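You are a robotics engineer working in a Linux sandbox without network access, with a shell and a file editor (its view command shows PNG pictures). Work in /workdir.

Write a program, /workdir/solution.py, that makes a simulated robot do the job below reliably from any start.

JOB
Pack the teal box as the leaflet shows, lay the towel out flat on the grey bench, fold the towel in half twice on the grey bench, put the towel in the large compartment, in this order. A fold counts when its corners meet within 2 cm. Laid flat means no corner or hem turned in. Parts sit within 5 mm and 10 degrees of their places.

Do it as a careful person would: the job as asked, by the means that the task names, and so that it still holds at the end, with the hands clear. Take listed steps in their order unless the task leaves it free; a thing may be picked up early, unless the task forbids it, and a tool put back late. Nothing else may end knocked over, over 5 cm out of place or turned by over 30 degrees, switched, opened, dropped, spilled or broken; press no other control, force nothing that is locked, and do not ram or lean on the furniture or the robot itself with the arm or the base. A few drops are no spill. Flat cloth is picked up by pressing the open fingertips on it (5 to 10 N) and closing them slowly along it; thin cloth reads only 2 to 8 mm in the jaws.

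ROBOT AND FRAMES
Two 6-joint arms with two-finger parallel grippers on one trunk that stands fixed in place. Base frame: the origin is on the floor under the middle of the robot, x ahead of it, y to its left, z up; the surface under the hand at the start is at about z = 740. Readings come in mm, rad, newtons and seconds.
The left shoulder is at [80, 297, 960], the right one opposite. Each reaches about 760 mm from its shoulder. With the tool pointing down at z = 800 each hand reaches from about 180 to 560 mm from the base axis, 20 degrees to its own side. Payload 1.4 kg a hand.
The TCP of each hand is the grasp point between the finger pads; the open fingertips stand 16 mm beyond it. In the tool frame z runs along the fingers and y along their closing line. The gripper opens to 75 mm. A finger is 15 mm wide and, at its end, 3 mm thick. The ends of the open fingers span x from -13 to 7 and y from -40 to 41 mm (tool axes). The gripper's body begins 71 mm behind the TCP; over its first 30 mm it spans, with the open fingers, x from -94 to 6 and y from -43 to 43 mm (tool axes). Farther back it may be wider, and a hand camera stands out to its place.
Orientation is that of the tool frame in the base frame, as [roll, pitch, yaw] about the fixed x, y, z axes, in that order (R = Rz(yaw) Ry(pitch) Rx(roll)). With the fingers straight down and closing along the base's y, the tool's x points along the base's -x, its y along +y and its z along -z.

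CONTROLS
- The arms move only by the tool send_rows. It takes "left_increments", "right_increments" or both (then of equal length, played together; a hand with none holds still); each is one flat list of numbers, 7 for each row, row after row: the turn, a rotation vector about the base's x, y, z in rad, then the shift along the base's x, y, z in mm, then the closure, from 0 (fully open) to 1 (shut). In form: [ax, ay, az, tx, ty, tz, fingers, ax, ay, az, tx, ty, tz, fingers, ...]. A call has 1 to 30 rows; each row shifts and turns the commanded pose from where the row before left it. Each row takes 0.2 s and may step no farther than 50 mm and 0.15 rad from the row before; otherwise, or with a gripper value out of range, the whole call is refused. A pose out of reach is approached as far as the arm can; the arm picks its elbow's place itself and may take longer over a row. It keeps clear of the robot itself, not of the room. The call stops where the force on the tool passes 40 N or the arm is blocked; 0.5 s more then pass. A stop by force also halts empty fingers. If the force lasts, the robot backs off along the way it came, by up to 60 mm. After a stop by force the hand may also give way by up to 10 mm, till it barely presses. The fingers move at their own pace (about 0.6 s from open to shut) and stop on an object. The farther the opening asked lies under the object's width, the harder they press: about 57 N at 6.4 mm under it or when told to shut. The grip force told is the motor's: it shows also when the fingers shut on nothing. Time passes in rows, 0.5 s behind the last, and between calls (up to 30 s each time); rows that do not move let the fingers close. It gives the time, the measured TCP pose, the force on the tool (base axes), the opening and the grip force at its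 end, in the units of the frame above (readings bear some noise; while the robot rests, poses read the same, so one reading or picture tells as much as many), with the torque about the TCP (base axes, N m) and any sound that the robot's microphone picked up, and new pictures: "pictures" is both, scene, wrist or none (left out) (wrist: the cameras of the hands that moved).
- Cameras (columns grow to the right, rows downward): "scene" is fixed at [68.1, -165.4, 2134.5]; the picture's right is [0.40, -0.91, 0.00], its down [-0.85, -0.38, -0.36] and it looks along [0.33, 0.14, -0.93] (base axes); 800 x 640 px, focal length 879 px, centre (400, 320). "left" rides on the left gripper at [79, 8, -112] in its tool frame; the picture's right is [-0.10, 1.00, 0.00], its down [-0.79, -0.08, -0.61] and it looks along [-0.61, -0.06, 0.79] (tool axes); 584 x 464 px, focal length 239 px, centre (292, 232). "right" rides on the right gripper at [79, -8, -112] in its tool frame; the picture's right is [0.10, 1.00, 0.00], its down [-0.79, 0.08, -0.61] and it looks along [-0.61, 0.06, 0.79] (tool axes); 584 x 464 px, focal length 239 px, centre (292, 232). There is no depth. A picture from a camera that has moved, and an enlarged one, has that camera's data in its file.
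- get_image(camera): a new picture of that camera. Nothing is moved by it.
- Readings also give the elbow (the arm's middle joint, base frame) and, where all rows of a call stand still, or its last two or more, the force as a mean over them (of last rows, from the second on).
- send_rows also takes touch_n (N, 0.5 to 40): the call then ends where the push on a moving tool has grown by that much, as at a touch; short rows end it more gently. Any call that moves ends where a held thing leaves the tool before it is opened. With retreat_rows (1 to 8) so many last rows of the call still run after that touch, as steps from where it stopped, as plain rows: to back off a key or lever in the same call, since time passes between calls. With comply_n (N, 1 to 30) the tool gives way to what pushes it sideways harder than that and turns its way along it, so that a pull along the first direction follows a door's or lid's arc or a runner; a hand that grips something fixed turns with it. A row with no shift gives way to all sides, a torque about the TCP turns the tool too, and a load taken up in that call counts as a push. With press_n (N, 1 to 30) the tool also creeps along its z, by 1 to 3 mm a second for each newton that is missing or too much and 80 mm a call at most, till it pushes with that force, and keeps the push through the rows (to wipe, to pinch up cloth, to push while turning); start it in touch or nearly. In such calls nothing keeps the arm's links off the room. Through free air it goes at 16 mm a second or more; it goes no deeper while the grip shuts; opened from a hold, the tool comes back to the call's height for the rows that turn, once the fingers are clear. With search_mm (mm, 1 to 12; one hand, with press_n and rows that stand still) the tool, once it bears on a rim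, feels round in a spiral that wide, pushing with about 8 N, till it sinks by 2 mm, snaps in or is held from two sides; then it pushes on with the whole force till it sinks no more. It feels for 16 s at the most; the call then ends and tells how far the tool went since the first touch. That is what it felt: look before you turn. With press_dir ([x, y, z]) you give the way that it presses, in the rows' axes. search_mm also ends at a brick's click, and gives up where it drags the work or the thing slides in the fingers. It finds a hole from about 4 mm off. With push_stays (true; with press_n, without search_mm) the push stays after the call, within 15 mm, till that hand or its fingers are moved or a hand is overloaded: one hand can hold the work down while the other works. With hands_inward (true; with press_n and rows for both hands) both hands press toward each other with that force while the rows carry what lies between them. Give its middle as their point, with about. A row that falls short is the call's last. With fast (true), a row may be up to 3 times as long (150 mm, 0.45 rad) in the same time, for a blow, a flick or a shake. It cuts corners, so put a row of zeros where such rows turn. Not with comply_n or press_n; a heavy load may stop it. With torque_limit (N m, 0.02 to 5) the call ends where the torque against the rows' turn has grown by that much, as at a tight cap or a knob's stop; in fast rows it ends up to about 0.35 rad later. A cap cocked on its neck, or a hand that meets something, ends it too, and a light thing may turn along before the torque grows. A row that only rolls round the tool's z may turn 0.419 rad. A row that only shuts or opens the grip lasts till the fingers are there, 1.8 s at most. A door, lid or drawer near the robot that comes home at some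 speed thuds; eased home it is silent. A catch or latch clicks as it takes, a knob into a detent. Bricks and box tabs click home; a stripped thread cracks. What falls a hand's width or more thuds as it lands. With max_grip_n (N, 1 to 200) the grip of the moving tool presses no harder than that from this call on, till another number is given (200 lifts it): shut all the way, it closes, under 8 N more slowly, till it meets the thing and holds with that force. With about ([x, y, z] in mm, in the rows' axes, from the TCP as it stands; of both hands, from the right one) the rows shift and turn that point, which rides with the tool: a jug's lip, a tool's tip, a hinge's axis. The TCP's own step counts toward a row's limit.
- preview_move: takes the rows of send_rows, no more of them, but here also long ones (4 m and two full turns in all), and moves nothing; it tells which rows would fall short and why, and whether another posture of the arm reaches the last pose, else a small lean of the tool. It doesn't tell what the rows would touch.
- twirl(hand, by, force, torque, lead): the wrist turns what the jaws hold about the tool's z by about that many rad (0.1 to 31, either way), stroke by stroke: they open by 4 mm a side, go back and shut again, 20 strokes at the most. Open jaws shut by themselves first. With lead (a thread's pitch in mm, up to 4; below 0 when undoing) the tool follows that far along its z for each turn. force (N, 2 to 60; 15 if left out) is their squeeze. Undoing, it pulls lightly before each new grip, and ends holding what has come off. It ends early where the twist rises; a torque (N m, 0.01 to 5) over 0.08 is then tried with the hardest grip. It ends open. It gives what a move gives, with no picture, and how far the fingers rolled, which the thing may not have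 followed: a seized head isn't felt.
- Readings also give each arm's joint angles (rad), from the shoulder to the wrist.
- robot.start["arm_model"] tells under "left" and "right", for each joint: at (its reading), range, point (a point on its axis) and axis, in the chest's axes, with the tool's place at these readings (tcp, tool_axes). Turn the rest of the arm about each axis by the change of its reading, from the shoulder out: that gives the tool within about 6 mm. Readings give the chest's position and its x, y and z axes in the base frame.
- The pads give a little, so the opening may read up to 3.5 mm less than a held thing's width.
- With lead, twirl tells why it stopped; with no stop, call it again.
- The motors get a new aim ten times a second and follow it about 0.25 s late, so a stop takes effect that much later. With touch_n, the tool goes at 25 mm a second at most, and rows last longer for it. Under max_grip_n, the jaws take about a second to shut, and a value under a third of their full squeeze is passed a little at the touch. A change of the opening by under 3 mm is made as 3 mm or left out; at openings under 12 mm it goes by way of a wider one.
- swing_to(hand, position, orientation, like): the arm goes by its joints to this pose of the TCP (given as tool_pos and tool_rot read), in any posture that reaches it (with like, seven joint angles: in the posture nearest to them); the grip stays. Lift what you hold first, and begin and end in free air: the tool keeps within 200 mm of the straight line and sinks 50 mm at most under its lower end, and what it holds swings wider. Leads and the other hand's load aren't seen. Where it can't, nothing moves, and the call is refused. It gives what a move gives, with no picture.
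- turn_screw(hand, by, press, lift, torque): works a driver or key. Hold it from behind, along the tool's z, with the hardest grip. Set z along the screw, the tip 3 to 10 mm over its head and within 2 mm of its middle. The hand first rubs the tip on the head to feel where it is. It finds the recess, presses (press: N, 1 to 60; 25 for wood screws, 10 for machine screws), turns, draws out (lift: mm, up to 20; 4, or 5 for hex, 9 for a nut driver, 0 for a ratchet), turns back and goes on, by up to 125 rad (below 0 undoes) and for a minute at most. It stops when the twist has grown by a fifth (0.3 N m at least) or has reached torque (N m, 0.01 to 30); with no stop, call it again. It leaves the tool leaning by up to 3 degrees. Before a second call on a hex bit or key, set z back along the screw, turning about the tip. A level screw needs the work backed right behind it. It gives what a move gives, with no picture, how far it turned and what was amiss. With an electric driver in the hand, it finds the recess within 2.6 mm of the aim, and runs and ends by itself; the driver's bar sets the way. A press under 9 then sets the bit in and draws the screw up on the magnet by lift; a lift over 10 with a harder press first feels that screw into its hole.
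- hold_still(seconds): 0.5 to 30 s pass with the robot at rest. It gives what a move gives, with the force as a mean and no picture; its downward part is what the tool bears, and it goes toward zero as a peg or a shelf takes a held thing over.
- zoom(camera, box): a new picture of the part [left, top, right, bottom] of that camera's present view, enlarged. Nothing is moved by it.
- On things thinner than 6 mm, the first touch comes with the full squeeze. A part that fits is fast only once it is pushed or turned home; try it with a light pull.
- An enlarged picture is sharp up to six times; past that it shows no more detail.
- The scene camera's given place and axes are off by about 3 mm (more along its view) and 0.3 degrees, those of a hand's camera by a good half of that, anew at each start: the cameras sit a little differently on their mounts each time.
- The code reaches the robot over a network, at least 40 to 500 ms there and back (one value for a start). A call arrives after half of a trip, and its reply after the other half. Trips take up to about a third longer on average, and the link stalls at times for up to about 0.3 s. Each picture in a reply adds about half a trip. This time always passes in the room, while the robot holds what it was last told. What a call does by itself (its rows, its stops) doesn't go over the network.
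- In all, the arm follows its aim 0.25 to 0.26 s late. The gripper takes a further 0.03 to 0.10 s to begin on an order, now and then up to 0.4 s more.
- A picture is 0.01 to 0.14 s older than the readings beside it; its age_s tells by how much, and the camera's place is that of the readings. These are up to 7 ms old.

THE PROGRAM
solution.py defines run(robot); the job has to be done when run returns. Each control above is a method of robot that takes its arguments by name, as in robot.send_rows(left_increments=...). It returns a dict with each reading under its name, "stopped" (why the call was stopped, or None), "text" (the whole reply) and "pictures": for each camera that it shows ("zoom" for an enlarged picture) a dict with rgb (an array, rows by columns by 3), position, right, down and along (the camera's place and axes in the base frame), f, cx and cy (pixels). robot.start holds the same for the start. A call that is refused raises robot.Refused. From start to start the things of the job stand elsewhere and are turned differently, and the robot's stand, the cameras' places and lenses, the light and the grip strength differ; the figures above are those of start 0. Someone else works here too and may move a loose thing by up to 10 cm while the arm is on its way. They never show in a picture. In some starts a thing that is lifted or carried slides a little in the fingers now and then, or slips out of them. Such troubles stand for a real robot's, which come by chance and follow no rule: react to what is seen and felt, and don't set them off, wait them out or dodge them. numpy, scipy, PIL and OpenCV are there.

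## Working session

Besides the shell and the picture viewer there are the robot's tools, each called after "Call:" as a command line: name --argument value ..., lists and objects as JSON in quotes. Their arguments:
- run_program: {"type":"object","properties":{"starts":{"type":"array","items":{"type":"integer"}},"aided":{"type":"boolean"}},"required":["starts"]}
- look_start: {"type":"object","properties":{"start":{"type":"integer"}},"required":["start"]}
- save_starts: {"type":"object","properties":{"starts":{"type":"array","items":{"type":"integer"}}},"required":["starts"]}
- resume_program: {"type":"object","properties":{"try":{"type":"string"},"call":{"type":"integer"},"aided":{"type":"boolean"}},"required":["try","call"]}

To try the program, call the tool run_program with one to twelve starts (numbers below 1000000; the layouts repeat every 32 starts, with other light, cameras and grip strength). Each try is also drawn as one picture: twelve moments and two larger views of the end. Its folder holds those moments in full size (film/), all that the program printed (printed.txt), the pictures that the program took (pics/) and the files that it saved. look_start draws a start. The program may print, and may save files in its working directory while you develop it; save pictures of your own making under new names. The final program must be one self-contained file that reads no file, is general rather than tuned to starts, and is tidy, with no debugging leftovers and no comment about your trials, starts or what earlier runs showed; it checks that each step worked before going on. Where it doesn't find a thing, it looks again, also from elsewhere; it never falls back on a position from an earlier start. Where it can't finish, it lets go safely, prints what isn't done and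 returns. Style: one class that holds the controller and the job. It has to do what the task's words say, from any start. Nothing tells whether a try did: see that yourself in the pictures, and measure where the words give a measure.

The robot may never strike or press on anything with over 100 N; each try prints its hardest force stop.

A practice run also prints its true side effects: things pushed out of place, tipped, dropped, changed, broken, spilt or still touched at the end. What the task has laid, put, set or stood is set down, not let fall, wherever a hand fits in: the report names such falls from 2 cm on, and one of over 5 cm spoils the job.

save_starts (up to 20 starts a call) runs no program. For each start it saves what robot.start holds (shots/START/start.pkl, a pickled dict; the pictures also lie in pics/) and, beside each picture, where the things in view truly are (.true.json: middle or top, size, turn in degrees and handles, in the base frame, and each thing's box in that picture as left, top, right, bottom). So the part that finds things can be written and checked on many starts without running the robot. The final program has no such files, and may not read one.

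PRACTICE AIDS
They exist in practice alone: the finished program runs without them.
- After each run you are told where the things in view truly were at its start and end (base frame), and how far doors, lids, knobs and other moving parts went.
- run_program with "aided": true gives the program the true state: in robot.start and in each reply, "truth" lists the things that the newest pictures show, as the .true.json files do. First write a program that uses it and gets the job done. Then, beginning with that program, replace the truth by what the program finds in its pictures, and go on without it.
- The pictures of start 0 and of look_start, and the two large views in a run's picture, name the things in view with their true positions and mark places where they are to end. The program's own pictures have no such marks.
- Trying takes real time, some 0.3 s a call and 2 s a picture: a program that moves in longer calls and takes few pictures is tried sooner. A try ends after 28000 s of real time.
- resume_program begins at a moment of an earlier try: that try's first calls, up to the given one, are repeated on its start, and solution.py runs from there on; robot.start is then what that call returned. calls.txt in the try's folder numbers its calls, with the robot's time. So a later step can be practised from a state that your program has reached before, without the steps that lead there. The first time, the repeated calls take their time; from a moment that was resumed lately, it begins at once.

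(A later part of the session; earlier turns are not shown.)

```bash
cd /workdir; cat src/c_vis.py src/d_plan.py
```

```text
# ---------------------------------------------------------------- pictures

def white_balance(rgb):
    """Gains that turn the picture's prevailing greys into a neutral mid grey."""
    pixels = rgb[::3, ::3].reshape(-1, 3).astype(float)
    pixels = pixels[(pixels.min(1) > 0.6 * np.median(pixels)) & (pixels.max(1) < 250)] + 1
    tints = np.log(pixels / pixels.mean(1, keepdims=True))
    tint = np.median(tints, 0)
    for _ in range(3):
        distance = np.linalg.norm(tints - tint, axis=1)
        tint = np.median(tints[distance <= np.percentile(distance, 50)], 0)
    return 115 / np.median(pixels.mean(1)) / np.exp(tint)


def make_view(picture, gains=None):
    gains = white_balance(picture['rgb']) if gains is None else gains
    u, _, vt = np.linalg.svd(np.array([picture['right'], picture['down'], picture['along']]).T)
    image = cv2.GaussianBlur((picture['rgb'] * gains).astype(np.float32), (0, 0), 0.7)
    return Record(image=image, gains=gains, pose=pose(picture['position'], u @ vt), channels={},
                  focal=picture['f'], centre=np.array([picture['cx'], picture['cy']]) - 0.5,
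                  size=np.array(image.shape[1::-1]), riders=[])


def ride(view, blocks):
    """Note blocks that move with the camera and hide a part of its picture."""
    view.riders += [(np.linalg.inv(view.pose) @ frame, *rest) for frame, *rest in blocks]


def project(view, points):
    local = (points - view.pose[:3, 3]) @ view.pose[:3, :3]
    return view.centre + view.focal * local[..., :2] / np.maximum(local[..., 2:], 1.0)


def cast(view, pixels, z):
    """Where the rays through these pixels meet the level z."""
    slopes = (np.asarray(pixels, float) - view.centre) / view.focal
    rays = np.concatenate([slopes, np.ones_like(slopes[..., :1])], -1) @ view.pose[:3, :3].T
    return view.pose[:3, 3] + rays * (z - view.pose[2, 3]) / rays[..., 2:]


def sample(image, pixels, border=cv2.BORDER_REPLICATE):
    pixels = pixels.astype(np.float32)
    return cv2.remap(image, pixels[..., 0], pixels[..., 1], cv2.INTER_LINEAR, borderMode=border)


def top_view(view, image, corner, shape, cell, z):
    """The image as seen from straight above at level z; rows run along x, columns along y."""
    rows, columns = np.indices(shape)
    points = np.stack([corner[0] + rows * cell, corner[1] + columns * cell, np.full(shape, z)], -1)
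    return sample(image, project(view, points), cv2.BORDER_CONSTANT)


def tints(image):
    logs = np.log(np.maximum(image, 0) + 4)
    return logs[..., [0, 2]] - logs[..., [1]]


def likeness(view, colour):
    """From 0 to 1, how well each pixel matches the colour, whatever its shade."""
    if 'tints' not in view.channels:
        view.channels['tints'] = tints(view.image)
    tint = view.channels['tints']
    if colour == 'white':
        light = view.image.mean(2)
        around = np.minimum(cv2.blur(light, (int(view.focal / 15) | 1,) * 2), 115)
        return (np.clip(2 - np.linalg.norm(tint, axis=2) / 0.06, 0, 1)
                * np.clip((light / around - 1) / 0.25, 0, 1))
    wanted = np.array(COLOURS[colour], np.float32)
    depth = np.linalg.norm(wanted)
    share = tint @ wanted / depth ** 2
    off = np.abs(tint @ (wanted[::-1] * np.float32([1, -1]))) / depth
    return (np.clip((share - 0.35) / 0.25, 0, 1) * np.clip((1.7 - share) / 0.3, 0, 1)
            * np.clip(2 - off / (0.025 + 0.08 * depth), 0, 1))


def contrast(view, colour):
    """A linear mix of the picture's channels in which the colour stands out from grey."""
    if colour not in view.channels:
        if colour == 'white':
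            mix = np.full(3, 0.17)
        else:
            mix = np.exp(np.insert(COLOURS[colour], 1, 0))
            mix = unit(mix - mix.mean()) * (2.0 if colour == 'cream' else 1.3)
            mix -= 0.15 * (colour in ('red', 'green', 'blue', 'purple'))
        view.channels[colour] = view.image @ mix.astype(np.float32)
    return view.channels[colour]


def find_steps(image, pixels, normals, reach, either_way):
    """Offset and height of the best rise of the image along each normal."""
    offsets = np.arange(-reach - 1.5, reach + 1.6, 0.5)
    tangents = normals[:, ::-1] * (-1, 1)
    profile = sum(sample(image, (pixels + k * tangents)[:, None]
                         + offsets[None, :, None] * normals[:, None]) for k in (-1.5, 0, 1.5)) / 3
    rise, offsets = profile[:, 4:] - profile[:, :-4], offsets[2:-2]
    rise = np.abs(rise) if either_way else rise
    best = np.argmax(rise * np.exp(-0.5 * (offsets / reach) ** 2), 1).clip(1, len(offsets) - 2)
    before, peak, after = (rise[np.arange(len(best)), best + k] for k in (-1, 0, 1))
    between = np.clip(0.5 * (before - after) / np.minimum(before - 2 * peak + after, -1e-6), -1, 1)
    return offsets[best] + 0.5 * between, peak


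def edge_errors(view, thing, blocks, reach):
    """For the thing's edge points in sight: offset in pixels, weight, and slope against a nudge."""
    eye, axes = view.pose[:3, 3], view.pose[:3, :3]
    blocks = blocks + [(view.pose @ frame, centre, half) for frame, centre, half in view.riders]
    found = [np.zeros((0, 8))]
    for points, directions, colour in outlines(thing, view):
        pixels, depths = project(view, points), (points - eye) @ axes[:, 2]
        seen = (depths > 20) & (pixels > 3).all(1) & (pixels < view.size - 4).all(1)
        seen &= ~hidden(points, eye, blocks)
        if not seen.any():
            continue
        points, pixels, depths = points[seen], pixels[seen], depths[seen]
        normals = unit(project(view, points + directions[seen]) - pixels)[:, ::-1] * (1, -1)
        offsets, heights = find_steps(contrast(view, colour), pixels, normals, reach,
                                      (thing.kind, colour) == ('bottle', 'white'))
        slopes = np.c_[normals * view.focal, -(normals * (pixels - view.centre)).sum(1)]
        slopes = slopes / depths[:, None] @ axes.T
        found.append(np.c_[offsets, np.clip((heights - 1.5) / 3, 0, 1),
                           np.cross(points - thing.pose[:3, 3], slopes), slopes])
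    found = np.vstack(found)
    return found[:, 0], found[:, 1], found[:, 2:]


def spread(tilt, yaw, shift, height):
    """Covariance of a pose, from its standard deviations in degrees and mm."""
    return np.diag([tilt * DEG, tilt * DEG, yaw * DEG, shift, shift, height]) ** 2


EXACT, SHOVED = spread(0.003, 0.003, 0.01, 0.01), spread(0.01, 0.8, 2.5, 0.01)


def register(view, things, spreads, camera_spread=EXACT, blocks=(), reach=10, tries=1):
    """Fit the camera's pose and the things' poses to the edges in the picture.

    Returns the camera's step and covariance, the things' new poses, and for each thing how many
    edge points should be in sight and which share of them is where the fit puts it.
    """
    covariance = np.zeros((6 + 6 * len(things),) * 2)
    for i, block in enumerate([camera_spread, *spreads]):
        covariance[6 * i:6 * i + 6, 6 * i:6 * i + 6] = block
    prior, scatter = np.linalg.inv(covariance), np.linalg.cholesky(covariance)
    random, best = np.random.default_rng(0), None
    for attempt in range(tries):
        x = scatter @ random.standard_normal(len(prior)) * (attempt > 0)
        for radius in np.geomspace(reach, 2, 7):
            moved = Record(**{**vars(view), 'pose': nudged(view.pose, x[:6])})
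            bodies = [new_thing(t.name, t.kind, nudged(t.pose, x[6 * i + 6:6 * i + 12]))
                      for i, t in enumerate(things)]
            errors = []
            for i, body in enumerate(bodies):
                others = [b for other in bodies if other is not body for b in solid_blocks(other)]
                offsets, weights, slopes = edge_errors(moved, body, others + list(blocks), radius)
                rows = np.zeros((len(offsets), len(x)))
                rows[:, 6 * i + 6:6 * i + 12] = slopes
                lever = body.pose[:3, 3] - moved.pose[:3, 3]
                rows[:, :6] = -np.c_[slopes[:, :3] + np.cross(lever, slopes[:, 3:]), slopes[:, 3:]]
                errors.append((offsets, weights, rows))
            offsets, weights, rows = (np.concatenate(part) for part in zip(*errors))
            step = np.zeros(len(x))
            for _ in range(4):
                trust = 0.4 * weights / (1 + ((offsets - rows @ step) / (radius / 3)) ** 2)
                information = prior + rows.T @ (rows * trust[:, None])
                step = np.linalg.solve(information, rows.T @ (trust * offsets) - prior @ x)
            x = x + step
        hits = np.array([(w * (np.abs(o - r @ step) < 1.2)).sum() for o, w, r in errors])
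        counts = np.array([len(o) for o, _, _ in errors])
        score = hits.sum() - 0.3 * counts.sum() - x @ prior @ x
        if best is None or score > best.score:
            best = Record(score=score, step=x[:6], covariance=np.linalg.inv(information)[:6, :6],
                          poses=[nudged(t.pose, x[6 * i + 6:6 * i + 12])
                                 for i, t in enumerate(things)],
                          counts=counts, shares=hits / np.maximum(counts, 1))
    return best


def match_outline(top, corner, cell, draw, yaws):
    """Score, place and yaw at which the pattern that draw(frame) makes best fits a top view."""
    best = (-1.0, None, None)
    for yaw in yaws:
        pattern = draw(level_pose(0, 0, 0, yaw))
        scores = cv2.matchTemplate(top, pattern, cv2.TM_CCOEFF) / (pattern.var() * pattern.size)
        cells = np.array(np.unravel_index(np.argmax(scores), scores.shape))
        if scores.max() > best[0]:
            best = (scores.max(), corner + (cells + np.array(pattern.shape) // 2) * cell, yaw)
    return best


def paint(layers, frame, cell):
    """A top view of polygons with grey values, just large enough to hold the first."""
    half = (np.abs(transform(frame, layers[0][0])[:, :2]).max(0) / cell).astype(int) + 1
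    canvas = np.zeros(2 * half + 1, np.float32)
    for polygon, value in layers:
        cells = transform(frame, polygon)[:, :2] / cell + half
        cv2.fillConvexPoly(canvas, np.int32(cells[:, ::-1] * 16), value, shift=4)
    return canvas


def detect_box(view):
    corner, cell, (length, width, height) = np.array([60.0, -250.0]), 3.0, BOX_SIZE
    top = top_view(view, likeness(view, 'teal'), corner, (260, 320), cell, BENCH + height)
    layers = [(rectangle(0, 0, length + 2 * grow, width + 2 * grow, 0), value)
              for grow, value in ((14, 0.0), (4, 1.0), (-7, 0.0))]
    score, place, yaw = match_outline(top, corner, cell, lambda frame: paint(layers, frame, cell),
                                      np.arange(-40, 41, 4) * DEG)
    return score, level_pose(*place, BENCH, yaw)


def detect_inlay(view, level):
    corner, cell, (length, width, height) = np.array([100.0, -450.0]), 2.5, SIZES['inlay']
    top = np.log(top_view(view, view.image.mean(2), corner, (310, 460), cell, level + height) + 30)
    top = np.clip((top - cv2.GaussianBlur(top, (0, 0), 12)) / 0.15, -1, 1)
    layers = [(rectangle(0, 0, length + 8, width + 8, 0), 0.0),
              (rectangle(0, 0, length - 2, width - 2, 0), 1.0)]
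    layers += [(rectangle(x, y, *(np.array(HOLE_SIZES[kind]) - 2), 0), -1.0)
               for kind, x, y in LEAFLET.values()]
    score, place, yaw = match_outline(top, corner, cell, lambda frame: paint(layers, frame, cell),
                                      np.arange(0, 360, 5) * DEG)
    return score, level_pose(*place, level + height / 2, yaw)


def resting_poses(kind):
    """The ways a part can rest, as poses over a point of the surface; upright ones first."""
    x, y, z = np.array(SIZES[kind]) / 2
    on_side = pose((0, 0, x), rotation((0, np.pi / 2, 0)))
    if kind == 'bottle':
        ways = [(pose((0, 0, z)), [0]), (on_side, range(0, 360, 15))]
    else:
        on_end = pose((0, 0, y), rotation((np.pi / 2, 0, 0)))
        ways = [(way, range(0, 180, 15)) for way in (pose((0, 0, z)), on_side, on_end)]
    return [level_pose(0, 0, 0, yaw * DEG) @ way for way, yaws in ways for yaw in yaws]


def part_pattern(view, kind, frame, radius):
    """Masks of a part's body, its cap or band and its surroundings, centred on its middle."""
    def fill(points, value):
        pixels = project(view, transform(frame, points)) - project(view, frame[:3, 3]) + radius
        cv2.fillConvexPoly(labels, cv2.convexHull(np.int32(pixels * 16)), value, shift=4)

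    labels = np.zeros((2 * radius + 1,) * 2, np.uint8)
    eye = transform(np.linalg.inv(frame), view.pose[:3, 3])
    if kind == 'bottle':
        layers = [(body_points(kind), 1), (cap_points(), 2)]
        layers = layers if eye[2] > 0 else layers[::-1]
    else:
        x, _, z = np.array(SIZES[kind]) / 2
        layers = [(body_points(kind), 1),
                  (block_corners((np.sign(eye[0]) * x, 0, 0), (0, BAND, z - 1)), 2),
                  (block_corners((0, 0, np.sign(eye[2]) * z), (x - 1, BAND, 0)), 2)]
    for points, value in layers:
        fill(points, value)
    border = cv2.dilate(labels, np.ones((radius // 6 * 2 + 1,) * 2, np.uint8)) > 0
    masks = [labels == 1, labels == 2, border & (labels == 0)]
    return [mask.astype(np.float32) / max(mask.sum(), 1) for mask in masks]


def detect_part(view, thing, support):
    """Score and pose of the best match of a bottle or soap; support(x, y) is the level there."""
    body = likeness(view, thing.name)
    mark = likeness(view, 'white' if thing.kind == 'bottle' else 'gold')
    solid = cv2.morphologyEx(np.uint8(body > 0.5), cv2.MORPH_OPEN, np.ones((3, 3), np.uint8))
    count, _, stats, centres = cv2.connectedComponentsWithStats(
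        cv2.dilate(solid, np.ones((7, 7), np.uint8)))
    best = (0.0, None)
    for i in 1 + np.argsort(-stats[1:, 4])[:12]:
        spot = cast(view, centres[i], BENCH + 25)
        level = support(*spot[:2])
        if level is None:
            continue
        radius = int(46 * view.focal / np.linalg.norm(spot - view.pose[:3, 3]))
        low = np.maximum(stats[i, :2] - radius, 0)
        window = np.s_[low[1]:stats[i, 1] + stats[i, 3] + radius,
                       low[0]:stats[i, 0] + stats[i, 2] + radius]
        for way in resting_poses(thing.kind):
            masks = part_pattern(view, thing.kind, shifted(way, (*spot[:2], level)), radius)
            inside, marked, around = (
                cv2.filter2D(image[window], -1, mask, borderType=cv2.BORDER_CONSTANT)
                for image, mask in zip((body, mark, body), masks))
            if thing.kind == 'bottle':
                scores = (inside - around) * (0.75 + 0.25 * marked)
            else:
                scores = (inside - 0.7 * around) * (0.3 + 0.7 * marked)
            scores -= 0.1 * (way[2, 2] < 0.5)
            if scores.max() > best[0]:
                pixel = np.unravel_index(np.argmax(scores), scores.shape)[::-1] + low
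                best = (scores.max(), pose(cast(view, pixel, level + way[2, 3]), way[:3, :3]))
    return best


def cloth_map(view, colour, things):
    """Where on the map of the bench cloth of this colour lies."""
    seen = top_view(view, likeness(view, colour), MAP_CORNER, MAP_SHAPE, MAP_CELL, BENCH + 15)
    _, labels, stats, _ = cv2.connectedComponentsWithStats(np.uint8(seen > 0.3))
    return (labels > 0) & (stats[labels, 4] * MAP_CELL ** 2 > 6000)


# ---------------------------------------------------------------- planning

def grasps(kind):
    """Ways to hold a thing: the tool's pose in its frame, the width met and a cost."""
    found = []
    if kind == 'inlay':
        webs = [(21.5, 0, 0, 18), (21.5, 47, 0, 18), (21.5, -47, 0, 18), (-21.5, 31.5, 0, 18),
                (-21.5, -31.5, 0, 18), (-0.5, 70.5, 90, 15), (-0.5, -70.5, 90, 15)]
        for (x, y, yaw, width), flip, tilt in itertools.product(webs, (0, 180), range(-10, 56, 5)):
            depth = np.interp(tilt, (30, 55), (11, 6.5))
            tip = transform(level_pose(x, y, 10 - depth, (yaw + flip) * DEG),
                            (0.22 * tilt - 2.7, 0, 0))
            tool = tool_pose(tip, (yaw + flip) * DEG, tilt * DEG) @ pose((0, 0, -16))
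            found.append((tool, width, abs(y) / 60 + ((tilt - 15) / 22) ** 2))
    else:
        sides = [(0, 26)] if kind == 'bottle' else [(0, 42), (90, 24)]
        for (yaw, width), tilt in itertools.product(sides, np.arange(-105, 106, 7.5)):
            height, back = (9, 7) if kind == 'bottle' else (11, 9)
            tool = tool_pose(UP * height, yaw * DEG, tilt * DEG) @ pose((0, 0, -back))
            found.append((tool, width, min(((tilt - 5) / 35) ** 2, 2.0)))
    return [Record(tool=tool, width=width, cost=cost) for tool, width, cost in found]


def symmetries(kind):
    """The turns that leave a thing looking the same."""
    if kind == 'bottle':
        return np.array([level_pose(0, 0, 0, yaw * DEG) for yaw in range(0, 360, 15)])
    flips = [np.pi * axis for axis in np.eye(3)] if kind == 'soap' else []
    return np.array([pose(turn=rotation(turn)) for turn in [np.zeros(3), *flips]])


def map_cells(points):
    return (np.asarray(points)[..., :2] - MAP_CORNER) / MAP_CELL


def heights_at(heights, points):
    cells = np.clip(np.rint(map_cells(points)).astype(int), 0, np.array(MAP_SHAPE) - 1)
    return heights[cells[..., 0], cells[..., 1]]


def grown(heights, margin):
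    size = 2 * round(margin / MAP_CELL) + 1
    return cv2.dilate(heights, cv2.getStructuringElement(cv2.MORPH_ELLIPSE, (size, size)))


def footprint(points):
    mask = np.zeros(MAP_SHAPE, np.uint8)
    cells = np.int32(map_cells(points)[:, ::-1] * 16)
    return cv2.fillConvexPoly(mask, cv2.convexHull(cells), 1, shift=4) > 0


def height_map(things, cloth, but=None):
    """Heights of the robot's plate, of cloth and of the things; a slope keeps off what is behind."""
    x, y = np.indices(MAP_SHAPE) * MAP_CELL + MAP_CORNER[:, None, None]
    behind = max(thing.pose[0, 3] + (170 if thing.kind == 'box' else 50) for thing in things)
    heights = BENCH + np.maximum(2 * (x - behind), 55 * cloth)
    heights[(x < PLATE_FRONT) & (np.abs(y) < PLATE_SIDE)] = PLATE_TOP
    for thing in things:
        for frame, centre, half in solid_blocks(thing) if thing is not but else []:
            corners = transform(frame, block_corners(centre, half))
            heights = np.maximum(heights, footprint(corners) * corners[:, 2].max())
    return heights.astype(np.float32)


def lift_of(tools):
    """The shift from a grasp to the pose above it; it leads away from the robot's plate."""
    forward_share = np.clip((PLATE_FRONT + 75 - tools[..., 0, 3]) / 100, 0, 0.6)
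    return HOVER * np.stack([forward_share, 0 * forward_share, 0 * forward_share + 1], -1)


def grasp_costs(arm, states, kind, options, maps, spare):
    """For each resting pose and grasp the cost, and the symmetric twin of the pose that has it."""
    twins = np.array(states)[:, None] @ symmetries(kind)
    costs = np.full((len(states), len(options), twins.shape[1]), np.inf)
    for j, grasp in enumerate(options):
        if grasp.cost == np.inf:
            continue
        tools = twins @ grasp.tool
        where = np.nonzero((np.abs(tools[..., 2, 1]) < 0.35) & (tools[..., 2, 2] < -0.4))
        tools = tools[where]
        above = tools.copy()
        above[:, :3, 3] += lift_of(tools)
        q = joints_for(arm, tools)
        room = np.minimum(slack(arm, q), slack(arm, joints_for(arm, above)))
        keep = room > 2.5 * DEG
        tools, q, room = tools[keep], q[keep], room[keep]
        points = hand_points(grasp.width + spare) @ tools[:, :3, :3].transpose(0, 2, 1)
        points += tools[:, None, :3, 3]
        cost = (np.clip(1 - room / (9 * DEG), 0, 1) ** 2 * 3 + (q[:, 5] / 2.5) ** 2
                + (q[:, 4] - np.pi / 2) ** 2 + 8 * np.abs(tools[:, 2, 1]))
        for heights, lowest, price in maps:
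            cost += np.where((points[..., 2] - heights_at(heights, points)).min(1) < lowest, price, 0)
        costs[where[0][keep], j, where[1][keep]] = cost
    return costs.min(2), twins[np.arange(len(states))[:, None], costs.argmin(2)]


def cheapest_route(costs, extras):
    """The moves (column, from, to) that lead from state 0 to state 1; costs is state by column."""
    totals, routes = np.full(len(costs), np.inf), {0: []}
    totals[0] = 0
    for _ in range(4):
        leaving = totals[:, None] + costs
        sources = leaving.argmin(0)
        arriving = leaving.min(0) + costs + extras
        earlier = dict(routes)
        for state in np.nonzero(arriving.min(1) < totals)[0]:
            column = arriving[state].argmin()
            routes[state] = earlier[sources[column]] + [(column, sources[column], state)]
        totals = np.minimum(totals, arriving.min(1))
    return totals[1], routes.get(1)
```

```bash
cd /workdir; cat src/e_ctl.py src/f_see.py
```

```text
class Setback(Exception):
    """A step did not go as meant; the job looks at the bench again and goes on from there."""


class GiftPacker:
    def __init__(self, robot):
        self.robot, start = robot, robot.start
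        self.things = {name: new_thing(name, name) for name in ('box', 'inlay')}
        self.things.update({name: new_thing(name, entry[0]) for name, entry in LEAFLET.items()})
        self.box, self.inlay = self.things['box'], self.things['inlay']
        self.scene = make_view(start['pictures']['scene'])
        self.cloth, self.ground = np.zeros((2, *MAP_SHAPE), bool)
        self.arms = {}
        for hand in HANDS:
            arm = measure_arm(start['arm_model'][hand], np.array(start['chest position']))
            vars(arm).update(hand=hand, errors=np.zeros(12), doubt=np.diag(ARM_DOUBT ** 2),
                             residual=pose(), lag=FRICTION_LAG.copy(), opening=OPEN, held=None)
            self.arms[hand] = arm
        self.read(start)
        for hand, arm in self.arms.items():
            arm.command = arm.q
            camera = make_view(start['pictures'][hand]).pose
            arm.mount = np.linalg.inv(forward(arm, arm.q)) @ camera

    # ------------------------------------------------------------ moving

    def read(self, reply):
        self.reply = reply
        for hand, arm in self.arms.items():
            roll, pitch, yaw = reply[hand + '_tool_rot']
            turn = rotation(UP * yaw) @ rotation((0, pitch, 0)) @ rotation((roll, 0, 0))
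            arm.q = inverse(arm, pose(reply[hand + '_tool_pos'], turn))
            arm.width = reply[hand + '_width']

    @staticmethod
    def modelled_tool(arm, errors):
        q = arm.q + errors[:6] - give(arm.command - arm.q)
        return shifted(forward(arm, q), errors[6:9])

    def tool(self, arm):
        """Where the tool truly is."""
        return self.modelled_tool(arm, arm.errors) @ arm.residual

    def anchor(self, arm):
        """Make the commanded pose known again, by commanding the pose that is read."""
        arm.command = arm.q
        with contextlib.suppress(self.robot.Refused):
            self.read(self.robot.swing_to(
                hand=arm.hand, position=self.reply[arm.hand + '_tool_pos'],
                orientation=self.reply[arm.hand + '_tool_rot'],
                like=self.reply[arm.hand + '_joint angles']))

    @staticmethod
    def commands(arm, path):
        """Joint commands that run ahead of a path of true poses by what friction holds back."""
        q, commands = arm.q, []
        lead = np.clip(arm.command - q, -arm.lag - DEG, arm.lag + DEG)
        for wanted in joints_for(arm, np.array(path) @ np.linalg.inv(arm.residual)):
            step = wanted + give(lead) - q
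            moving = np.abs(step) > STEADY
            loaded = lead * np.sign(step) > 0.5 * arm.lag
            far = np.minimum(np.abs(step) / (3 * DEG), 1)
            fresh = np.sign(step) * arm.lag * (0.85 + 0.15 * far)
            lead = lead + moving * np.where(loaded, far, 1) * (fresh - lead)
            q = np.where(moving, wanted + give(lead), q)
            commands.append(q + lead)
        return commands

    def rows(self, commands, rest=0):
        """The increments for each hand that play these joint commands together."""
        count = max(len(steps) for steps in commands.values())
        rows = {hand: [] for hand in commands}
        for i in range(count + rest):
            pairs = {}
            for hand, steps in commands.items():
                arm = self.arms[hand]
                steps = [arm.command, *steps]
                pairs[hand] = [forward(arm, steps[min(k, len(steps) - 1)]) for k in (i, i + 1)]
            ways = {hand: gap(after, before) for hand, (before, after) in pairs.items()}
            parts = 1 + int(max(max(np.linalg.norm(way[:3]) / 0.148, np.linalg.norm(way[3:]) / 49.5)
                                for way in ways.values()))
            for hand, way in ways.items():
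                rows[hand] += [[*way / parts, 1 - self.arms[hand].opening / OPEN]] * parts
        return {hand: np.array(listed) for hand, listed in rows.items()}

    def drive(self, commands, rest=0, **options):
        rows = self.rows(commands, rest)
        before = {hand: self.arms[hand].q for hand in rows}
        for first in range(0, max(len(listed) for listed in rows.values()), 30):
            self.read(self.robot.send_rows(
                **{hand + '_increments': listed[first:first + 30].ravel().tolist()
                   for hand, listed in rows.items()}, **options))
            trouble = self.reply['stopped'] or any('reach' in key for key in self.reply)
            if trouble:
                self.note('stop', self.reply['text'][:600])  #dbg
                for hand in rows:
                    self.anchor(self.arms[hand])
                raise Setback(f'the arm was stopped ({trouble})')
        for hand, steps in commands.items():
            arm = self.arms[hand]
            last = steps[-1] - (steps[-3] if len(steps) > 2 else before[hand])
            arm.command = steps[-1]
            lead = (arm.command - arm.q) * np.sign(last)
            sound = (np.abs(last) > DEG) & (np.abs(arm.q - before[hand]) > 3 * DEG) & (rest > 0)
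            arm.lag += 0.15 * sound * np.clip(lead - arm.lag, -0.4 * DEG, 0.4 * DEG)
            self.trace.append((hand, self.reply['t'], len(steps), arm.command, arm.q, arm.lag.copy(), self.reply[hand + '_ft_force']))  #dbg

    def move(self, paths, rest=1, **options):
        """Take the tools along paths of true poses, given by hand."""
        self.drive({hand: self.commands(self.arms[hand], path) for hand, path in paths.items()},
                   rest, **options)

    def set_fingers(self, openings, rest=0, **options):
        for hand, opening in openings.items():
            self.arms[hand].opening = float(np.clip(opening, 0, OPEN))
        self.drive({hand: [self.arms[hand].command] for hand in openings}, rest, **options)

    def miss(self, arm, target, points=((0, 0, 0),)):
        """How far points that ride with the tool are from where they would be at the target."""
        return np.linalg.norm(transform(self.tool(arm), points) - transform(target, points),
                              axis=1).max()

    def settle(self, targets, tolerance, points=((0, 0, 0), (0, 0, -25)), tries=5):
        """Tap the joints on to the targets; pushed slowly they would stick and then jump past."""
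        breakaways = {hand: BREAKAWAY.copy() for hand in targets}
        for _ in range(tries):
            self.note('settle', [round(self.miss(self.arms[h], t, points), 1) for h, t in targets.items()])  #dbg
            taps, commands = {}, {}
            for hand, target in targets.items():
                arm = self.arms[hand]
                if self.miss(arm, target, points) > tolerance:
                    q = arm.q - give(arm.command - arm.q)
                    step = joints_for(arm, target @ np.linalg.inv(arm.residual)) - q
                    step = step * (np.abs(step) > STEADY) / max(np.abs(step).max() / DEG, 1)
                    ways = np.int32(step > 0), np.arange(6)
                    pulse = np.sign(step) * breakaways[hand][ways] + step / PULSE_GAIN
                    taps[hand], commands[hand] = (q, step, ways), [q, q + pulse, q + step]
            if not taps:
                break
            self.drive(commands, 1)
            for hand, (q, step, ways) in taps.items():
                arm = self.arms[hand]
                short = (q + step - arm.q + give(arm.command - arm.q)) * np.sign(step)
                breakaways[hand][ways] += np.clip(1.3 * short, -0.25 * DEG, 0.25 * DEG)

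    def glide(self, arm, target, step=12.0, tolerance=None, **options):
        if not tolerance or self.miss(arm, target) > 6:
            self.move({arm.hand: line(self.tool(arm), target, step)})
        if tolerance:
            self.settle({arm.hand: target}, tolerance, **options)

    def route(self, arm, target, start=None):
        """A path to the target that rises first, crosses above the things and then comes down."""
        start = self.tool(arm) if start is None else start
        ends = [shifted(end, UP * max(TRAVEL_HEIGHT - end[2, 3], 0)) for end in (start, target)]
        a, b = joints_for(arm, ends)
        path, last = line(start, ends[0], 25), ends[0]
        for share in np.linspace(0, 1, 120)[1:-1]:
            tool = shifted(forward(arm, a + share * (b - a) + arm.errors[:6]), arm.errors[6:9])
            tool[2, 3] = max(tool[2, 3], TRAVEL_HEIGHT)
            tool[0, 3] = min(tool[0, 3], max(ends[0][0, 3], ends[1][0, 3], 450))
            if len(line(last, tool, 36, 0.105)) > 1:
                path.append(last := tool)
        return path + [ends[1]] + line(ends[1], target, 20)

    def travel(self, targets):
        for hand in targets:
            self.arms[hand].residual = pose()
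        self.move({hand: self.route(self.arms[hand], target) for hand, target in targets.items()})

    def park(self, hands=HANDS):
        """Swing the arms out to the sides, clear of the scene camera's view of the work."""
        targets = {}
        for hand in hands:
            arm = self.arms[hand]
            yaw = np.sign(arm.base[1]) * 75 * DEG
            spot = transform(level_pose(*arm.base[:2], 0, yaw), (300, 0, 960))
            if np.linalg.norm(self.tool(arm)[:3, 3] - spot) > 60:
                targets[hand] = tool_pose(spot, yaw, 10 * DEG)
        if targets:
            self.travel(targets)

    def feasible(self, arm, path):
        """Whether the robot itself finds every pose of the path in reach."""
        poses = [forward(arm, q) for q in [arm.command, *joints_for(arm, path)]]
        rows = [value for before, after in zip(poses, poses[1:])
                for value in (*gap(after, before), 1 - arm.opening / OPEN)]
        reply = self.robot.preview_move(**{arm.hand + '_increments': [float(v) for v in rows]})
        self.note('preview', reply['text'][:400])  #dbg
        return 'fall short' not in reply['text']

    trace = []  #dbg
    def note(self, *words):  #dbg
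        with open('log.txt', 'a') as f:  #dbg
            print(f"{self.reply['t']:.0f}", *[np.round(w, 2) if isinstance(w, (np.ndarray, float, np.floating)) or (isinstance(w, list) and w and isinstance(w[0], float)) else w for w in words], file=f)  #dbg

    # ------------------------------------------------------------ seeing

    def scene_view(self, points=None):
        """A picture of the scene camera, enlarged so that it just holds the points."""
        if points is None:
            self.scene = make_view(self.robot.get_image(camera='scene')['pictures']['scene'])
            return self.scene
        pixels, whole = project(self.scene, points), self.scene.size
        size = whole * np.clip(((pixels.max(0) - pixels.min(0)) / whole).max(), 1 / 6, 1)
        low = np.clip((pixels.max(0) + pixels.min(0) - size) / 2, 0, whole - size)
        reply = self.robot.zoom(camera='scene', box=[int(round(v)) for v in (*low, *(low + size))])
        return make_view(reply['pictures']['zoom'], self.scene.gains)

    def known(self, but=None):
        return [thing for thing in self.things.values() if thing.pose is not None and thing is not but]

    def support(self, x, y):
        """The level that a part rests on at this place, or None off the bench."""
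        local = transform(np.linalg.inv(self.box.pose), (x, y, BENCH))
        if local[1] > BOX_SIZE[1] / 2 + 60 or not PLATE_FRONT - 30 < x < self.box.pose[0, 3] + 300:
            return None
        if (np.abs(local[:2]) > np.array(BOX_SIZE[:2]) / 2).any():
            return BENCH
        return BENCH + FLOOR + SIZES['inlay'][2] * (self.inlay.seated and local[0] > DIVIDER_X)

    def track(self, view, thing, frame, doubt, tries=1):
        """Fit a thing near the given pose; keep the result if enough of its edges are there."""
        blocks = [block for other in self.known(thing) for block in solid_blocks(other)]
        reach = np.clip(8 * view.focal / np.linalg.norm(frame[:3, 3] - view.pose[:3, 3]), 5, 14)
        fit = register(view, [new_thing(thing.name, thing.kind, frame)], [doubt], blocks=blocks,
                       reach=reach, tries=tries)
        self.note('track', thing.name, fit.counts[0], fit.shares[0], fit.poses[0][:3, 3], gap(fit.poses[0], frame)[3:])  #dbg
        if fit.counts[0] < 25 or fit.shares[0] < (0.4 if thing.kind in ('box', 'inlay') else 0.62):
            return False
        thing.pose = fit.poses[0]
        return True

    def find(self, view, thing):
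        """Look for a thing anywhere in a picture."""
        if thing.kind == 'box':
            score, frame = detect_box(view)
        elif thing.kind == 'inlay':
            score, frame = max((detect_inlay(view, BENCH + lift) for lift in (0, BOX_SIZE[2])),
                               key=lambda match: match[0])
        else:
            score, frame = detect_part(view, thing, self.support)
        self.note('find', thing.name, float(score))  #dbg
        if score < (0.4 if thing.kind == 'inlay' else 0.1):
            return False
        return (self.track(view, thing, frame, spread(0.01, 5, 4, 0.01), 3)
                or self.track(view, thing, frame, spread(15, 8, 6, 10), 25))

    def survey(self):
        """With the arms aside, find where everything is now."""
        self.park()
        if self.box.pose is None and not self.find(self.scene_view(), self.box):
            raise Setback('the teal box is not in sight')
        area = block_corners((55, -170, 30), (245, 290, 30))
        view, lost = self.scene_view(transform(self.box.pose, area)), []
        for thing in self.things.values():
            frame = self.goal(thing) if thing.seated else thing.pose
            if frame is None or not self.track(view, thing, frame, spread(0.01, 2, 2, 0.01)):
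                if thing.seated:
                    thing.pose = frame
                else:
                    thing.pose = None
                    if not self.find(view, thing):
                        lost.append(thing)
            if self.box.pose is None:
                raise Setback('the teal box is not in sight')
        if lost:
            whole = self.scene_view()
            lost = [thing for thing in lost if not self.find(whole, thing)]
        self.cloth = cloth_map(view, 'towel', self.known())
        self.ground |= footprint(np.vstack([
            transform(frame, block_corners(centre, half)) for thing in self.known()
            for frame, centre, half in solid_blocks(thing)]))
        return lost

    def camera(self, arm, errors):
        return self.modelled_tool(arm, errors) @ pose(errors[9:]) @ arm.mount

    def hand_view(self, arm):
        view = make_view(self.robot.get_image(camera=arm.hand)['pictures'][arm.hand])
        view.pose = self.tool(arm) @ pose(arm.errors[9:]) @ arm.mount
        ride(view, hand_blocks(self.tool(arm), arm.width))
        return view

    def look(self, arm, loose=None, learn=False, tries=1):
        """Correct the tool's pose by what its camera sees, and the poses of the loose things.

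        Returns the picture and, for each thing in it, the share of its edges that was found.
        """
        view, loose = self.hand_view(arm), loose or {}
        if arm.held:
            self.see_hold(arm, view)
        view.pose = self.camera(arm, arm.errors)
        slopes = jacobian(lambda errors: self.camera(arm, errors), arm.errors)
        doubt = slopes @ arm.doubt @ slopes.T + spread(0.3, 0.3, 1.0, 0.8)
        things = self.known(arm.held and arm.held.thing)
        spreads = [loose.get(thing.name, spread(0.01, 0.15, 0.4, 0.01) if thing.kind in ('box', 'inlay')
                             else spread(0.3, 1.5, 0.7, 0.5)) for thing in things]
        for tries in (tries, tries + 8):
            fit = register(view, things, spreads, doubt, reach=8 if tries == 1 else 14, tries=tries)
            if (fit.shares > 0.45)[fit.counts >= 25].all():
                break
        shares = {thing.name: share for thing, share, count in zip(things, fit.shares, fit.counts)
                  if count >= 25}
        self.note('look', arm.hand, fit.step / np.r_[DEG, DEG, DEG, 1, 1, 1], {t.name: (int(c), round(float(s), 2)) for t, s, c in zip(things, fit.shares, fit.counts) if c})  #dbg
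        if fit.shares @ fit.counts < max(0.4 * fit.counts.sum(), 50):
            return view, {}
        view.pose = nudged(view.pose, fit.step)
        if learn:
            gain = arm.doubt @ slopes.T @ np.linalg.inv(doubt)
            arm.errors = arm.errors + gain @ fit.step
            arm.doubt = arm.doubt - gain @ (doubt - fit.covariance) @ gain.T
        tool = view.pose @ np.linalg.inv(pose(arm.errors[9:]) @ arm.mount)
        arm.residual = np.linalg.inv(self.modelled_tool(arm, arm.errors)) @ tool
        for thing, frame in zip(things, fit.poses):
            if thing.name in loose and shares.get(thing.name, 0) > 0.3:
                thing.pose = frame
        for thing in things:
            if thing.seated and thing is not self.inlay:
                thing.pose = self.goal(thing)
        if arm.held:
            arm.held.thing.pose = tool @ arm.held.pose
        self.overlay(view, self.known())  #dbg
        return view, shares

    def overlay(self, view, things):  #dbg
        import os, pickle; os.makedirs('ov', exist_ok=True)  #dbg
        name = f"ov/{self.reply['t']:06.1f}"  #dbg
        im = cv2.resize(np.uint8(np.clip(view.image[:, :, ::-1] * 1.15, 0, 255)), None, fx=2, fy=2)  #dbg
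        for t in things:  #dbg
            blocks = [b for o in things if o is not t for b in solid_blocks(o)] + [(view.pose @ f, c, h) for f, c, h in view.riders[:7]]  #dbg
            for p, d, c in outlines(t, view):  #dbg
                for u in project(view, p[~hidden(p, view.pose[:3, 3], blocks)]):  #dbg
                    if np.abs(u).max() < 2000: cv2.circle(im, tuple(np.int32(u * 32 + 8)), 12, (0, 255, 255), -1, shift=4)  #dbg
        cv2.imwrite(name + '.jpg', im)  #dbg

    def see_hold(self, arm, view):
        """Measure how the held thing sits in the fingers; it may have slid."""
        held, tool = arm.held, self.tool(arm)
        if abs(arm.width - held.width) > 6:
            raise Setback(f'the {held.thing.name} slipped out of the fingers')
        thing = new_thing(held.thing.name, held.thing.kind, tool @ held.expected)
        blocks = [block for other in self.known(held.thing) for block in solid_blocks(other)]
        for doubt, tries in ((spread(1.2, 1.2, 1.0, 1.0), 1), (spread(12, 6, 5, 6), 20)):
            fit = register(view, [thing], [doubt], blocks=blocks, reach=10, tries=tries)
            self.note('hold', fit.counts[0], fit.shares[0], gap(np.linalg.inv(tool) @ fit.poses[0], held.expected) / np.r_[DEG, DEG, DEG, 1, 1, 1], arm.width)  #dbg
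            if fit.shares[0] > min(0.85 * held.share, 0.7):
                break
        if fit.shares[0] > 0.4:
            held.pose = np.linalg.inv(tool) @ fit.poses[0]
            held.share = held.share or fit.shares[0]
            if tries > 1:
                held.expected = held.pose
        thing.pose = tool @ held.pose
        ride(view, [(frame, centre, np.add(half, 1.5)) for frame, centre, half in solid_blocks(thing)])

    def lookouts(self, arm, spots):
        """Tool poses, in reach and above everything, from which the camera sees one of the spots."""
        found = []
        for spot, turn, tilt in itertools.product(spots, range(-60, 61, 30), (-10, 10, 30, 45)):
            yaw = heading(spot - arm.base) + turn * DEG
            sight = tool_pose((0, 0, 0), yaw, (tilt + 20) * DEG)[:3, 2]
            tool = tool_pose(spot, yaw, tilt * DEG)
            tool = shifted(tool, -270 * sight - tool[:3, :3] @ arm.mount[:3, 3])
            tool[2, 3] = max(tool[2, 3], TRAVEL_HEIGHT + 10)
            if (PLATE_FRONT + 100 < tool[0, 3] < self.box.pose[0, 3] + 150
                    and slack(arm, joints_for(arm, tool)) > 8 * DEG):
                found.append(tool)
        return found

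    def calibrate(self, arm, pictures=5):
        """Learn how far the arm's readings are off, from the poses where that is least known."""
        def doubt_at(tool):
            posed = Record(**{**vars(arm), 'q': joints_for(arm, tool), 'command': joints_for(arm, tool)})
            slopes = jacobian(lambda errors: self.camera(posed, errors), arm.errors)
            return np.diag(slopes @ arm.doubt @ slopes.T) @ np.repeat([150 ** 2, 1], 3)

        def in_sight(tool):
            view = Record(pose=tool @ arm.mount, focal=1.0, centre=np.zeros(2))
            slopes = project(view, marks)
            return np.sum((np.abs(slopes[:, 0]) < 1.1) & (-0.9 < slopes[:, 1]) & (slopes[:, 1] < -0.15)
                          & (np.linalg.norm(marks - view.pose[:3, 3], axis=1) < 450))

        marks = [thing.pose[:3, 3] for thing in self.known() if thing is not self.box]
        marks = np.vstack([marks, transform(self.box.pose, along_outline(
            rectangle(0, 0, *BOX_SIZE), 100)[0])])
        tools = sorted(self.lookouts(arm, marks), key=in_sight, reverse=True)
        tools = [tool for tool in tools if in_sight(tool) >= 0.4 * in_sight(tools[0])]
        learned = 0
        for _ in range(min(pictures + 4, len(tools))):
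            choice = np.argmax([doubt_at(tool) for tool in tools]) if learned else 0
            self.travel({arm.hand: tools.pop(choice)})
            learned += bool(self.look(arm, learn=True, tries=(16, 4, 2, 1)[min(learned, 3)])[1])
            self.note('errors', arm.errors / np.r_[[DEG] * 6, [1] * 6], np.sqrt(np.diag(arm.doubt)) / np.r_[[DEG] * 6, [1] * 6])  #dbg
            if learned == pictures:
                break
        if not learned:
            raise Setback(f'the {arm.hand} hand camera does not find the box')
        self.park()
```

```bash
cd /workdir; cat src/g_pack.py src/z_run.py; cat dev/ed.py dev/mont.py dev/u.py
```

```text
    # ------------------------------------------------------------ packing

    def goal(self, thing):
        if thing is self.inlay:
            return self.box.pose @ pose((SMALL_X, 0, FLOOR + SIZES['inlay'][2] / 2))
        kind, x, y = LEAFLET[thing.name]
        return self.inlay.pose @ pose((x, y, (SIZES[kind][2] - SIZES['inlay'][2]) / 2))

    def is_seated(self, thing):
        error = np.linalg.inv(self.goal(thing)) @ thing.pose
        turn = np.arccos(np.clip(abs(error[2, 2]), 0, 1))
        if thing.kind != 'bottle':
            along = error[0, 0] if thing is self.inlay else abs(error[0, 0])
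            turn = max(turn, np.arccos(np.clip(along, -1, 1)))
        self.note('seat', thing.name, error[:3, 3], turn / DEG)  #dbg
        return np.abs(error[:3, 3]).max() < 4 and turn < (3 if thing is self.inlay else 8) * DEG

    def relays(self, thing, heights, upright):
        """Free places to set a thing down on the way, so as to take a better hold of it."""
        half = np.array(SIZES[thing.kind]) / 2
        if thing is self.inlay:
            ways = [level_pose(0, 0, half[2], yaw * DEG) for yaw in range(0, 360, 30)]
            states = [self.box.pose @ level_pose(DIVIDER_X, side * 84, BOX_SIZE[2] + half[2], yaw)
                      for side in (-1, 1) for yaw in (-np.pi / 2, np.pi / 2)]
        else:
            ways = [way for way in resting_poses(thing.kind) if way[2, 2] > 0.5 or not upright]
            states = [self.box.pose @ shifted(way, (LARGE_X + x, y, FLOOR))
                      for way in ways for x in (-40, 30) for y in (-40, 40)]
        body = np.array(list(itertools.product(*(np.linspace(-h, h, 2 + int(h / 9)) for h in half))))
        taken = np.where(self.ground, grown(heights, 12), np.inf)
        spots = np.argwhere(taken[::14, ::14] <= BENCH) * 14 * MAP_CELL + MAP_CORNER
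        states += [shifted(way, (x, y, BENCH)) for way in ways for x, y in spots
                   if x > PLATE_FRONT + 80]
        return [state for state in states
                if heights_at(taken if state[2, 3] < BENCH + half.max() + 1 and self.support(*state[:2, 3]) == BENCH
                              else heights, transform(state, body)).max()
                <= transform(state, body)[:, 2].min() + 1]

    def plan(self, thing, barred):
        """The first move of the cheapest way to bring a thing to its place."""
        options = grasps(thing.kind)
        heights = height_map(self.known(), self.cloth, thing)
        maps = [(grown(heights, 2.5), 1.0, np.inf), (grown(heights, 7.5), 2.5, 1.5)]
        for effort, limit in enumerate((5, 20, np.inf)):
            states = [thing.pose, self.goal(thing)]
            states += self.relays(thing, heights, effort == 1) if effort else []
            costs, twins = (np.concatenate(part, 1) for part in zip(*(
                grasp_costs(arm, states, thing.kind, options, maps, SPARE)
                for arm in self.arms.values())))
            costs[0, list(barred)] = np.inf
            total, route = cheapest_route(costs, np.tile([3 + g.cost for g in options], 2))
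            self.note('plan', thing.name, len(states), total - 3, route and [(HANDS[c // len(options)], c % len(options), states[b][:3, 3].round().tolist(), round(heading(states[b][:, 0]) / DEG)) for c, a, b in route])  #dbg
            if total - 3 < limit:
                column, _, state = route[0]
                grasp = options[column % len(options)]
                before = np.linalg.inv(thing.pose) @ twins[0, column]
                return Record(arm=self.arms[HANDS[column // len(options)]], column=column,
                              grasp=before @ grasp.tool, width=grasp.width, final=state == 1,
                              place=twins[state, column] @ np.linalg.inv(before))
        raise Setback(f'no hand reaches the {thing.name}')

    def plan_in_reach(self, thing):
        """A move that the robot's own preview accepts as well."""
        barred = set()
        while True:
            move = self.plan(thing, barred)
            target = thing.pose @ move.grasp
            above = shifted(target, lift_of(target))
            path = self.route(move.arm, above)
            if self.feasible(move.arm, path[::max(len(path) // 8, 1)] + [above, target]):
                return move
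            barred.add(move.column)

    def pick(self, arm, thing, grasp, width):
        arm.opening, meant = min(width + SPARE + 6 * (thing is self.inlay), OPEN), thing.pose
        target = thing.pose @ grasp
        lift = lift_of(target)
        self.travel({arm.hand: shifted(target, lift)})
        resting = np.abs(thing.pose[2, :3]).max() > 0.995
        doubt = spread(0.3, 3, 3, 0.5) if resting else spread(4, 4, 3, 3)
        for share, tolerance in ((0.38, 2.0), (0.0, 1.3)):
            _, shares = self.look(arm, {thing.name: doubt}, learn=share > 0)
            if shares.get(thing.name, 0) < 0.5 or np.linalg.norm(gap(thing.pose, meant)[3:]) > 9:
                raise Setback(f'the {thing.name} is not where it was')
            self.glide(arm, shifted(thing.pose @ grasp, share * lift), 10, tolerance)
        self.set_fingers({arm.hand: 0}, 3, max_grip_n=GRIP_FORCE)
        self.note('grip', arm.width, self.reply[arm.hand + '_gripper_force'])  #dbg
        if not -5 < arm.width - width < 4:
            raise Setback(f'the fingers did not get hold of the {thing.name}')
        seat = np.linalg.inv(self.tool(arm)) @ thing.pose
        arm.held = Record(thing=thing, pose=seat, expected=seat, width=arm.width, share=0.0)
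        self.look(arm)
        arm.held.expected = arm.held.pose
        self.glide(arm, shifted(self.tool(arm), lift), 10)

    def carry_to(self, arm, frame, tolerance=None, step=6.0, **options):
        """Bring the held thing to a pose; returns how far its foot stays off."""
        held = arm.held
        foot = block_corners((0, 0, 0), np.array(SIZES[held.thing.kind]) / 2)
        foot = transform(held.pose, foot[np.argsort(transform(frame, foot)[:, 2])[:4]])
        target = frame @ np.linalg.inv(held.pose)
        self.glide(arm, target, step, tolerance, points=foot, **options)
        return self.miss(arm, target, foot)

    def insert(self, arm, thing, turn):
        """Lower the held thing into its place, guided by the hand camera."""
        loose = {'box': SHOVED, 'inlay': SHOVED}

        def at(height, shift=0.0, lean=0.0):
            corner = -np.array(SIZES[thing.kind]) / 2
            tilted = pose(corner + (shift, shift, height), rotation(np.array([3.5, -8, 0]) * lean * DEG))
            return self.goal(thing) @ tilted @ pose(-corner) @ turn

        def aim(*stage, tolerance):
            for _ in range(4):
                if 'box' not in self.look(arm, loose)[1]:
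                    raise Setback('the box is not where it was')
                before = self.tool(arm)
                self.carry_to(arm, at(*stage), tolerance)
                if self.miss(arm, before) < 4:
                    return

        for _ in range(4):
            if thing is self.inlay:
                aim(39, 3, 1, tolerance=2.0)
                stages = [(27, 3, 1), (26, -1.2, 1), (25, -1.2, 0.7), (23, -1, 0.35), (17, -0.5), (9,), (0,)]
            else:
                aim(24, tolerance=1.0)
                stages = [(20,), (16,), (9,), (0,)]
            for stage in stages:
                tapped = stage[-1] == 1 or stage in ((20,), (16,))
                off = self.carry_to(arm, at(*stage), 1.5 if tapped else None, 4, tries=3)
                self.note('stage', stage, off, gap(self.tool(arm) @ arm.held.pose, at(*stage)) / np.r_[DEG, DEG, DEG, 1, 1, 1], self.reply[arm.hand + '_ft_force'])  #dbg
            self.look(arm, loose)
            if np.linalg.norm(gap(thing.pose, self.goal(thing))[3:]) < 5.5 and thing.pose[2, 2] ** 2 > 0.985:
                return
            self.note('not in', gap(thing.pose, self.goal(thing)))  #dbg
            self.glide(arm, shifted(self.tool(arm), UP * (self.goal(thing)[2, 3] + 40 - thing.pose[2, 3])), 6)
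        raise Setback(f'the {thing.name} does not go into its place')

    def set_down(self, arm, frame):
        for height, tolerance in ((14, 2.0), (-1, None)):
            self.look(arm)
            self.carry_to(arm, shifted(frame, UP * height), tolerance, 8 if tolerance else 4)
        self.carry_to(arm, shifted(frame, -UP))

    def let_go(self, arm):
        """Open the fingers just enough and draw the hand up."""
        if arm.held:
            arm.held.thing.pose = self.tool(arm) @ arm.held.pose
        arm.held = None
        if arm.opening < arm.width - 3:
            self.set_fingers({arm.hand: arm.width + 11}, 2)
        tool = self.tool(arm)
        if tool[2, 3] < TRAVEL_HEIGHT - 40:
            self.move({arm.hand: line(tool, shifted(tool, lift_of(tool) * 0.3), 6)
                       + line(shifted(tool, lift_of(tool) * 0.3), shifted(tool, lift_of(tool)), 15)})

    def advance(self, thing):
        """Make one move with a thing: into its place, or to where that can be done from."""
        move = self.plan_in_reach(thing)
        arm, turn = move.arm, np.linalg.inv(self.goal(thing)) @ move.place
        self.pick(arm, thing, move.grasp, move.width)
        self.travel({arm.hand: shifted(move.place @ np.linalg.inv(arm.held.pose), UP * HOVER)})
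        if move.final:
            self.insert(arm, thing, turn)
        else:
            self.set_down(arm, move.place)
        self.let_go(arm)
        if move.final:
            _, shares = self.look(arm, {'box': SHOVED, 'inlay': SHOVED, thing.name: spread(3, 3, 2, 3)})
            thing.seated = shares.get(thing.name, 0) > 0.35 and self.is_seated(thing)

    def pack(self):
        self.survey()
        for arm in self.arms.values():
            self.calibrate(arm)
        for name in ('inlay', *LEAFLET):
            thing = self.things[name]
            for _ in range(6):
                try:
                    self.survey()
                    self.advance(thing)
                except Setback as setback:
                    print(setback)
                    self.note('SETBACK', setback)  #dbg
                    for arm in self.arms.values():
                        self.let_go(arm)
                if thing.seated:
                    break
            else:
                raise Setback(f'the {name} is not in its place')
        self.survey()


def run(robot):
    np.set_printoptions(precision=2, suppress=True, linewidth=200)  #dbg
    job = GiftPacker(robot)
    try:
        for arm in job.arms.values():
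            job.anchor(arm)
        job.pack()
    except Exception as e:  #dbg
        import traceback; job.note(traceback.format_exc()); print(repr(e), traceback.extract_tb(e.__traceback__)[-1])  #dbg
    finally:
        import pickle; pickle.dump(job.trace, open('trace.pkl', 'wb'))  #dbg
        pickle.dump({k: v for k, v in vars(job).items() if k not in ('robot', 'reply', 'scene')}, open('state.pkl', 'wb'))  #dbg
def sub(f,a,b):
    s=open('/workdir/src/'+f).read(); assert a in s,(f,a); open('/workdir/src/'+f,'w').write(s.replace(a,b))
def between(f,a,b,new):
    s=open('/workdir/src/'+f).read(); i=s.index(a); j=s.index(b,i) if b else len(s); open('/workdir/src/'+f,'w').write(s[:i]+new+s[j:])
"""mont.py run glob cols width [crop l t r b] -> t.jpg"""
import sys,glob,cv2,numpy as np,os
def mont(files,cols=4,w=400,crop=None,out='/workdir/dev/t.jpg'):
    ims=[]
    for f in files:
        im=cv2.imread(f)
        if crop and 'scene' in f: im=im[crop[1]:crop[3],crop[0]:crop[2]]
        im=cv2.resize(im,(w,int(w*.8)),interpolation=cv2.INTER_AREA); cv2.putText(im,os.path.basename(f)[:-4],(3,14),0,.5,(0,255,255),1); ims.append(im)
    while len(ims)%cols: ims.append(ims[0]*0)
    cv2.imwrite(out,np.vstack([np.hstack(ims[i:i+cols]) for i in range(0,len(ims),cols)]),[1,88])
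if __name__=='__main__':
    a=sys.argv; d=sorted(glob.glob('/workdir/runs/*'+a[1]))[-1]
    fs=sorted(sum([glob.glob(d+'/'+g) for g in a[2].split(',')],[])); print(d,len(fs))
    mont(fs,int(a[3]),int(a[4]),[int(v) for v in a[5:9]] or None)
import cv2,json,pickle,numpy as np
def load(path):
    p=json.load(open(path.replace('.png','.json')))
    for k in('position','right','down','along'): p[k]=np.array(p[k])
    p['rgb']=cv2.imread(path)[:,:,::-1].copy(); return p
def proj(p,X):
    d=np.asarray(X,float)-p['position']; z=d@p['along']
    return np.stack([p['cx']+p['f']*(d@p['right'])/z,p['cy']+p['f']*(d@p['down'])/z],-1)
def back(p,uv,z):
    uv=np.asarray(uv,float)
    d=p['along']+((uv[...,0:1]-p['cx'])*p['right']+(uv[...,1:2]-p['cy'])*p['down'])/p['f']
    return p['position']+d*((z-p['position'][2])/d[...,2:3])
def start(s): return pickle.load(open(f'/workdir/shots/{s}/start.pkl','rb'))
def truth(s):
    T={}
    for c in ('scene','left','right'):
        for t in json.load(open(f'/workdir/shots/{s}/pics/000_{c}.true.json'))['things']: T[t['name']]=t
    return T
np.set_printoptions(precision=2,suppress=True,linewidth=160)
```

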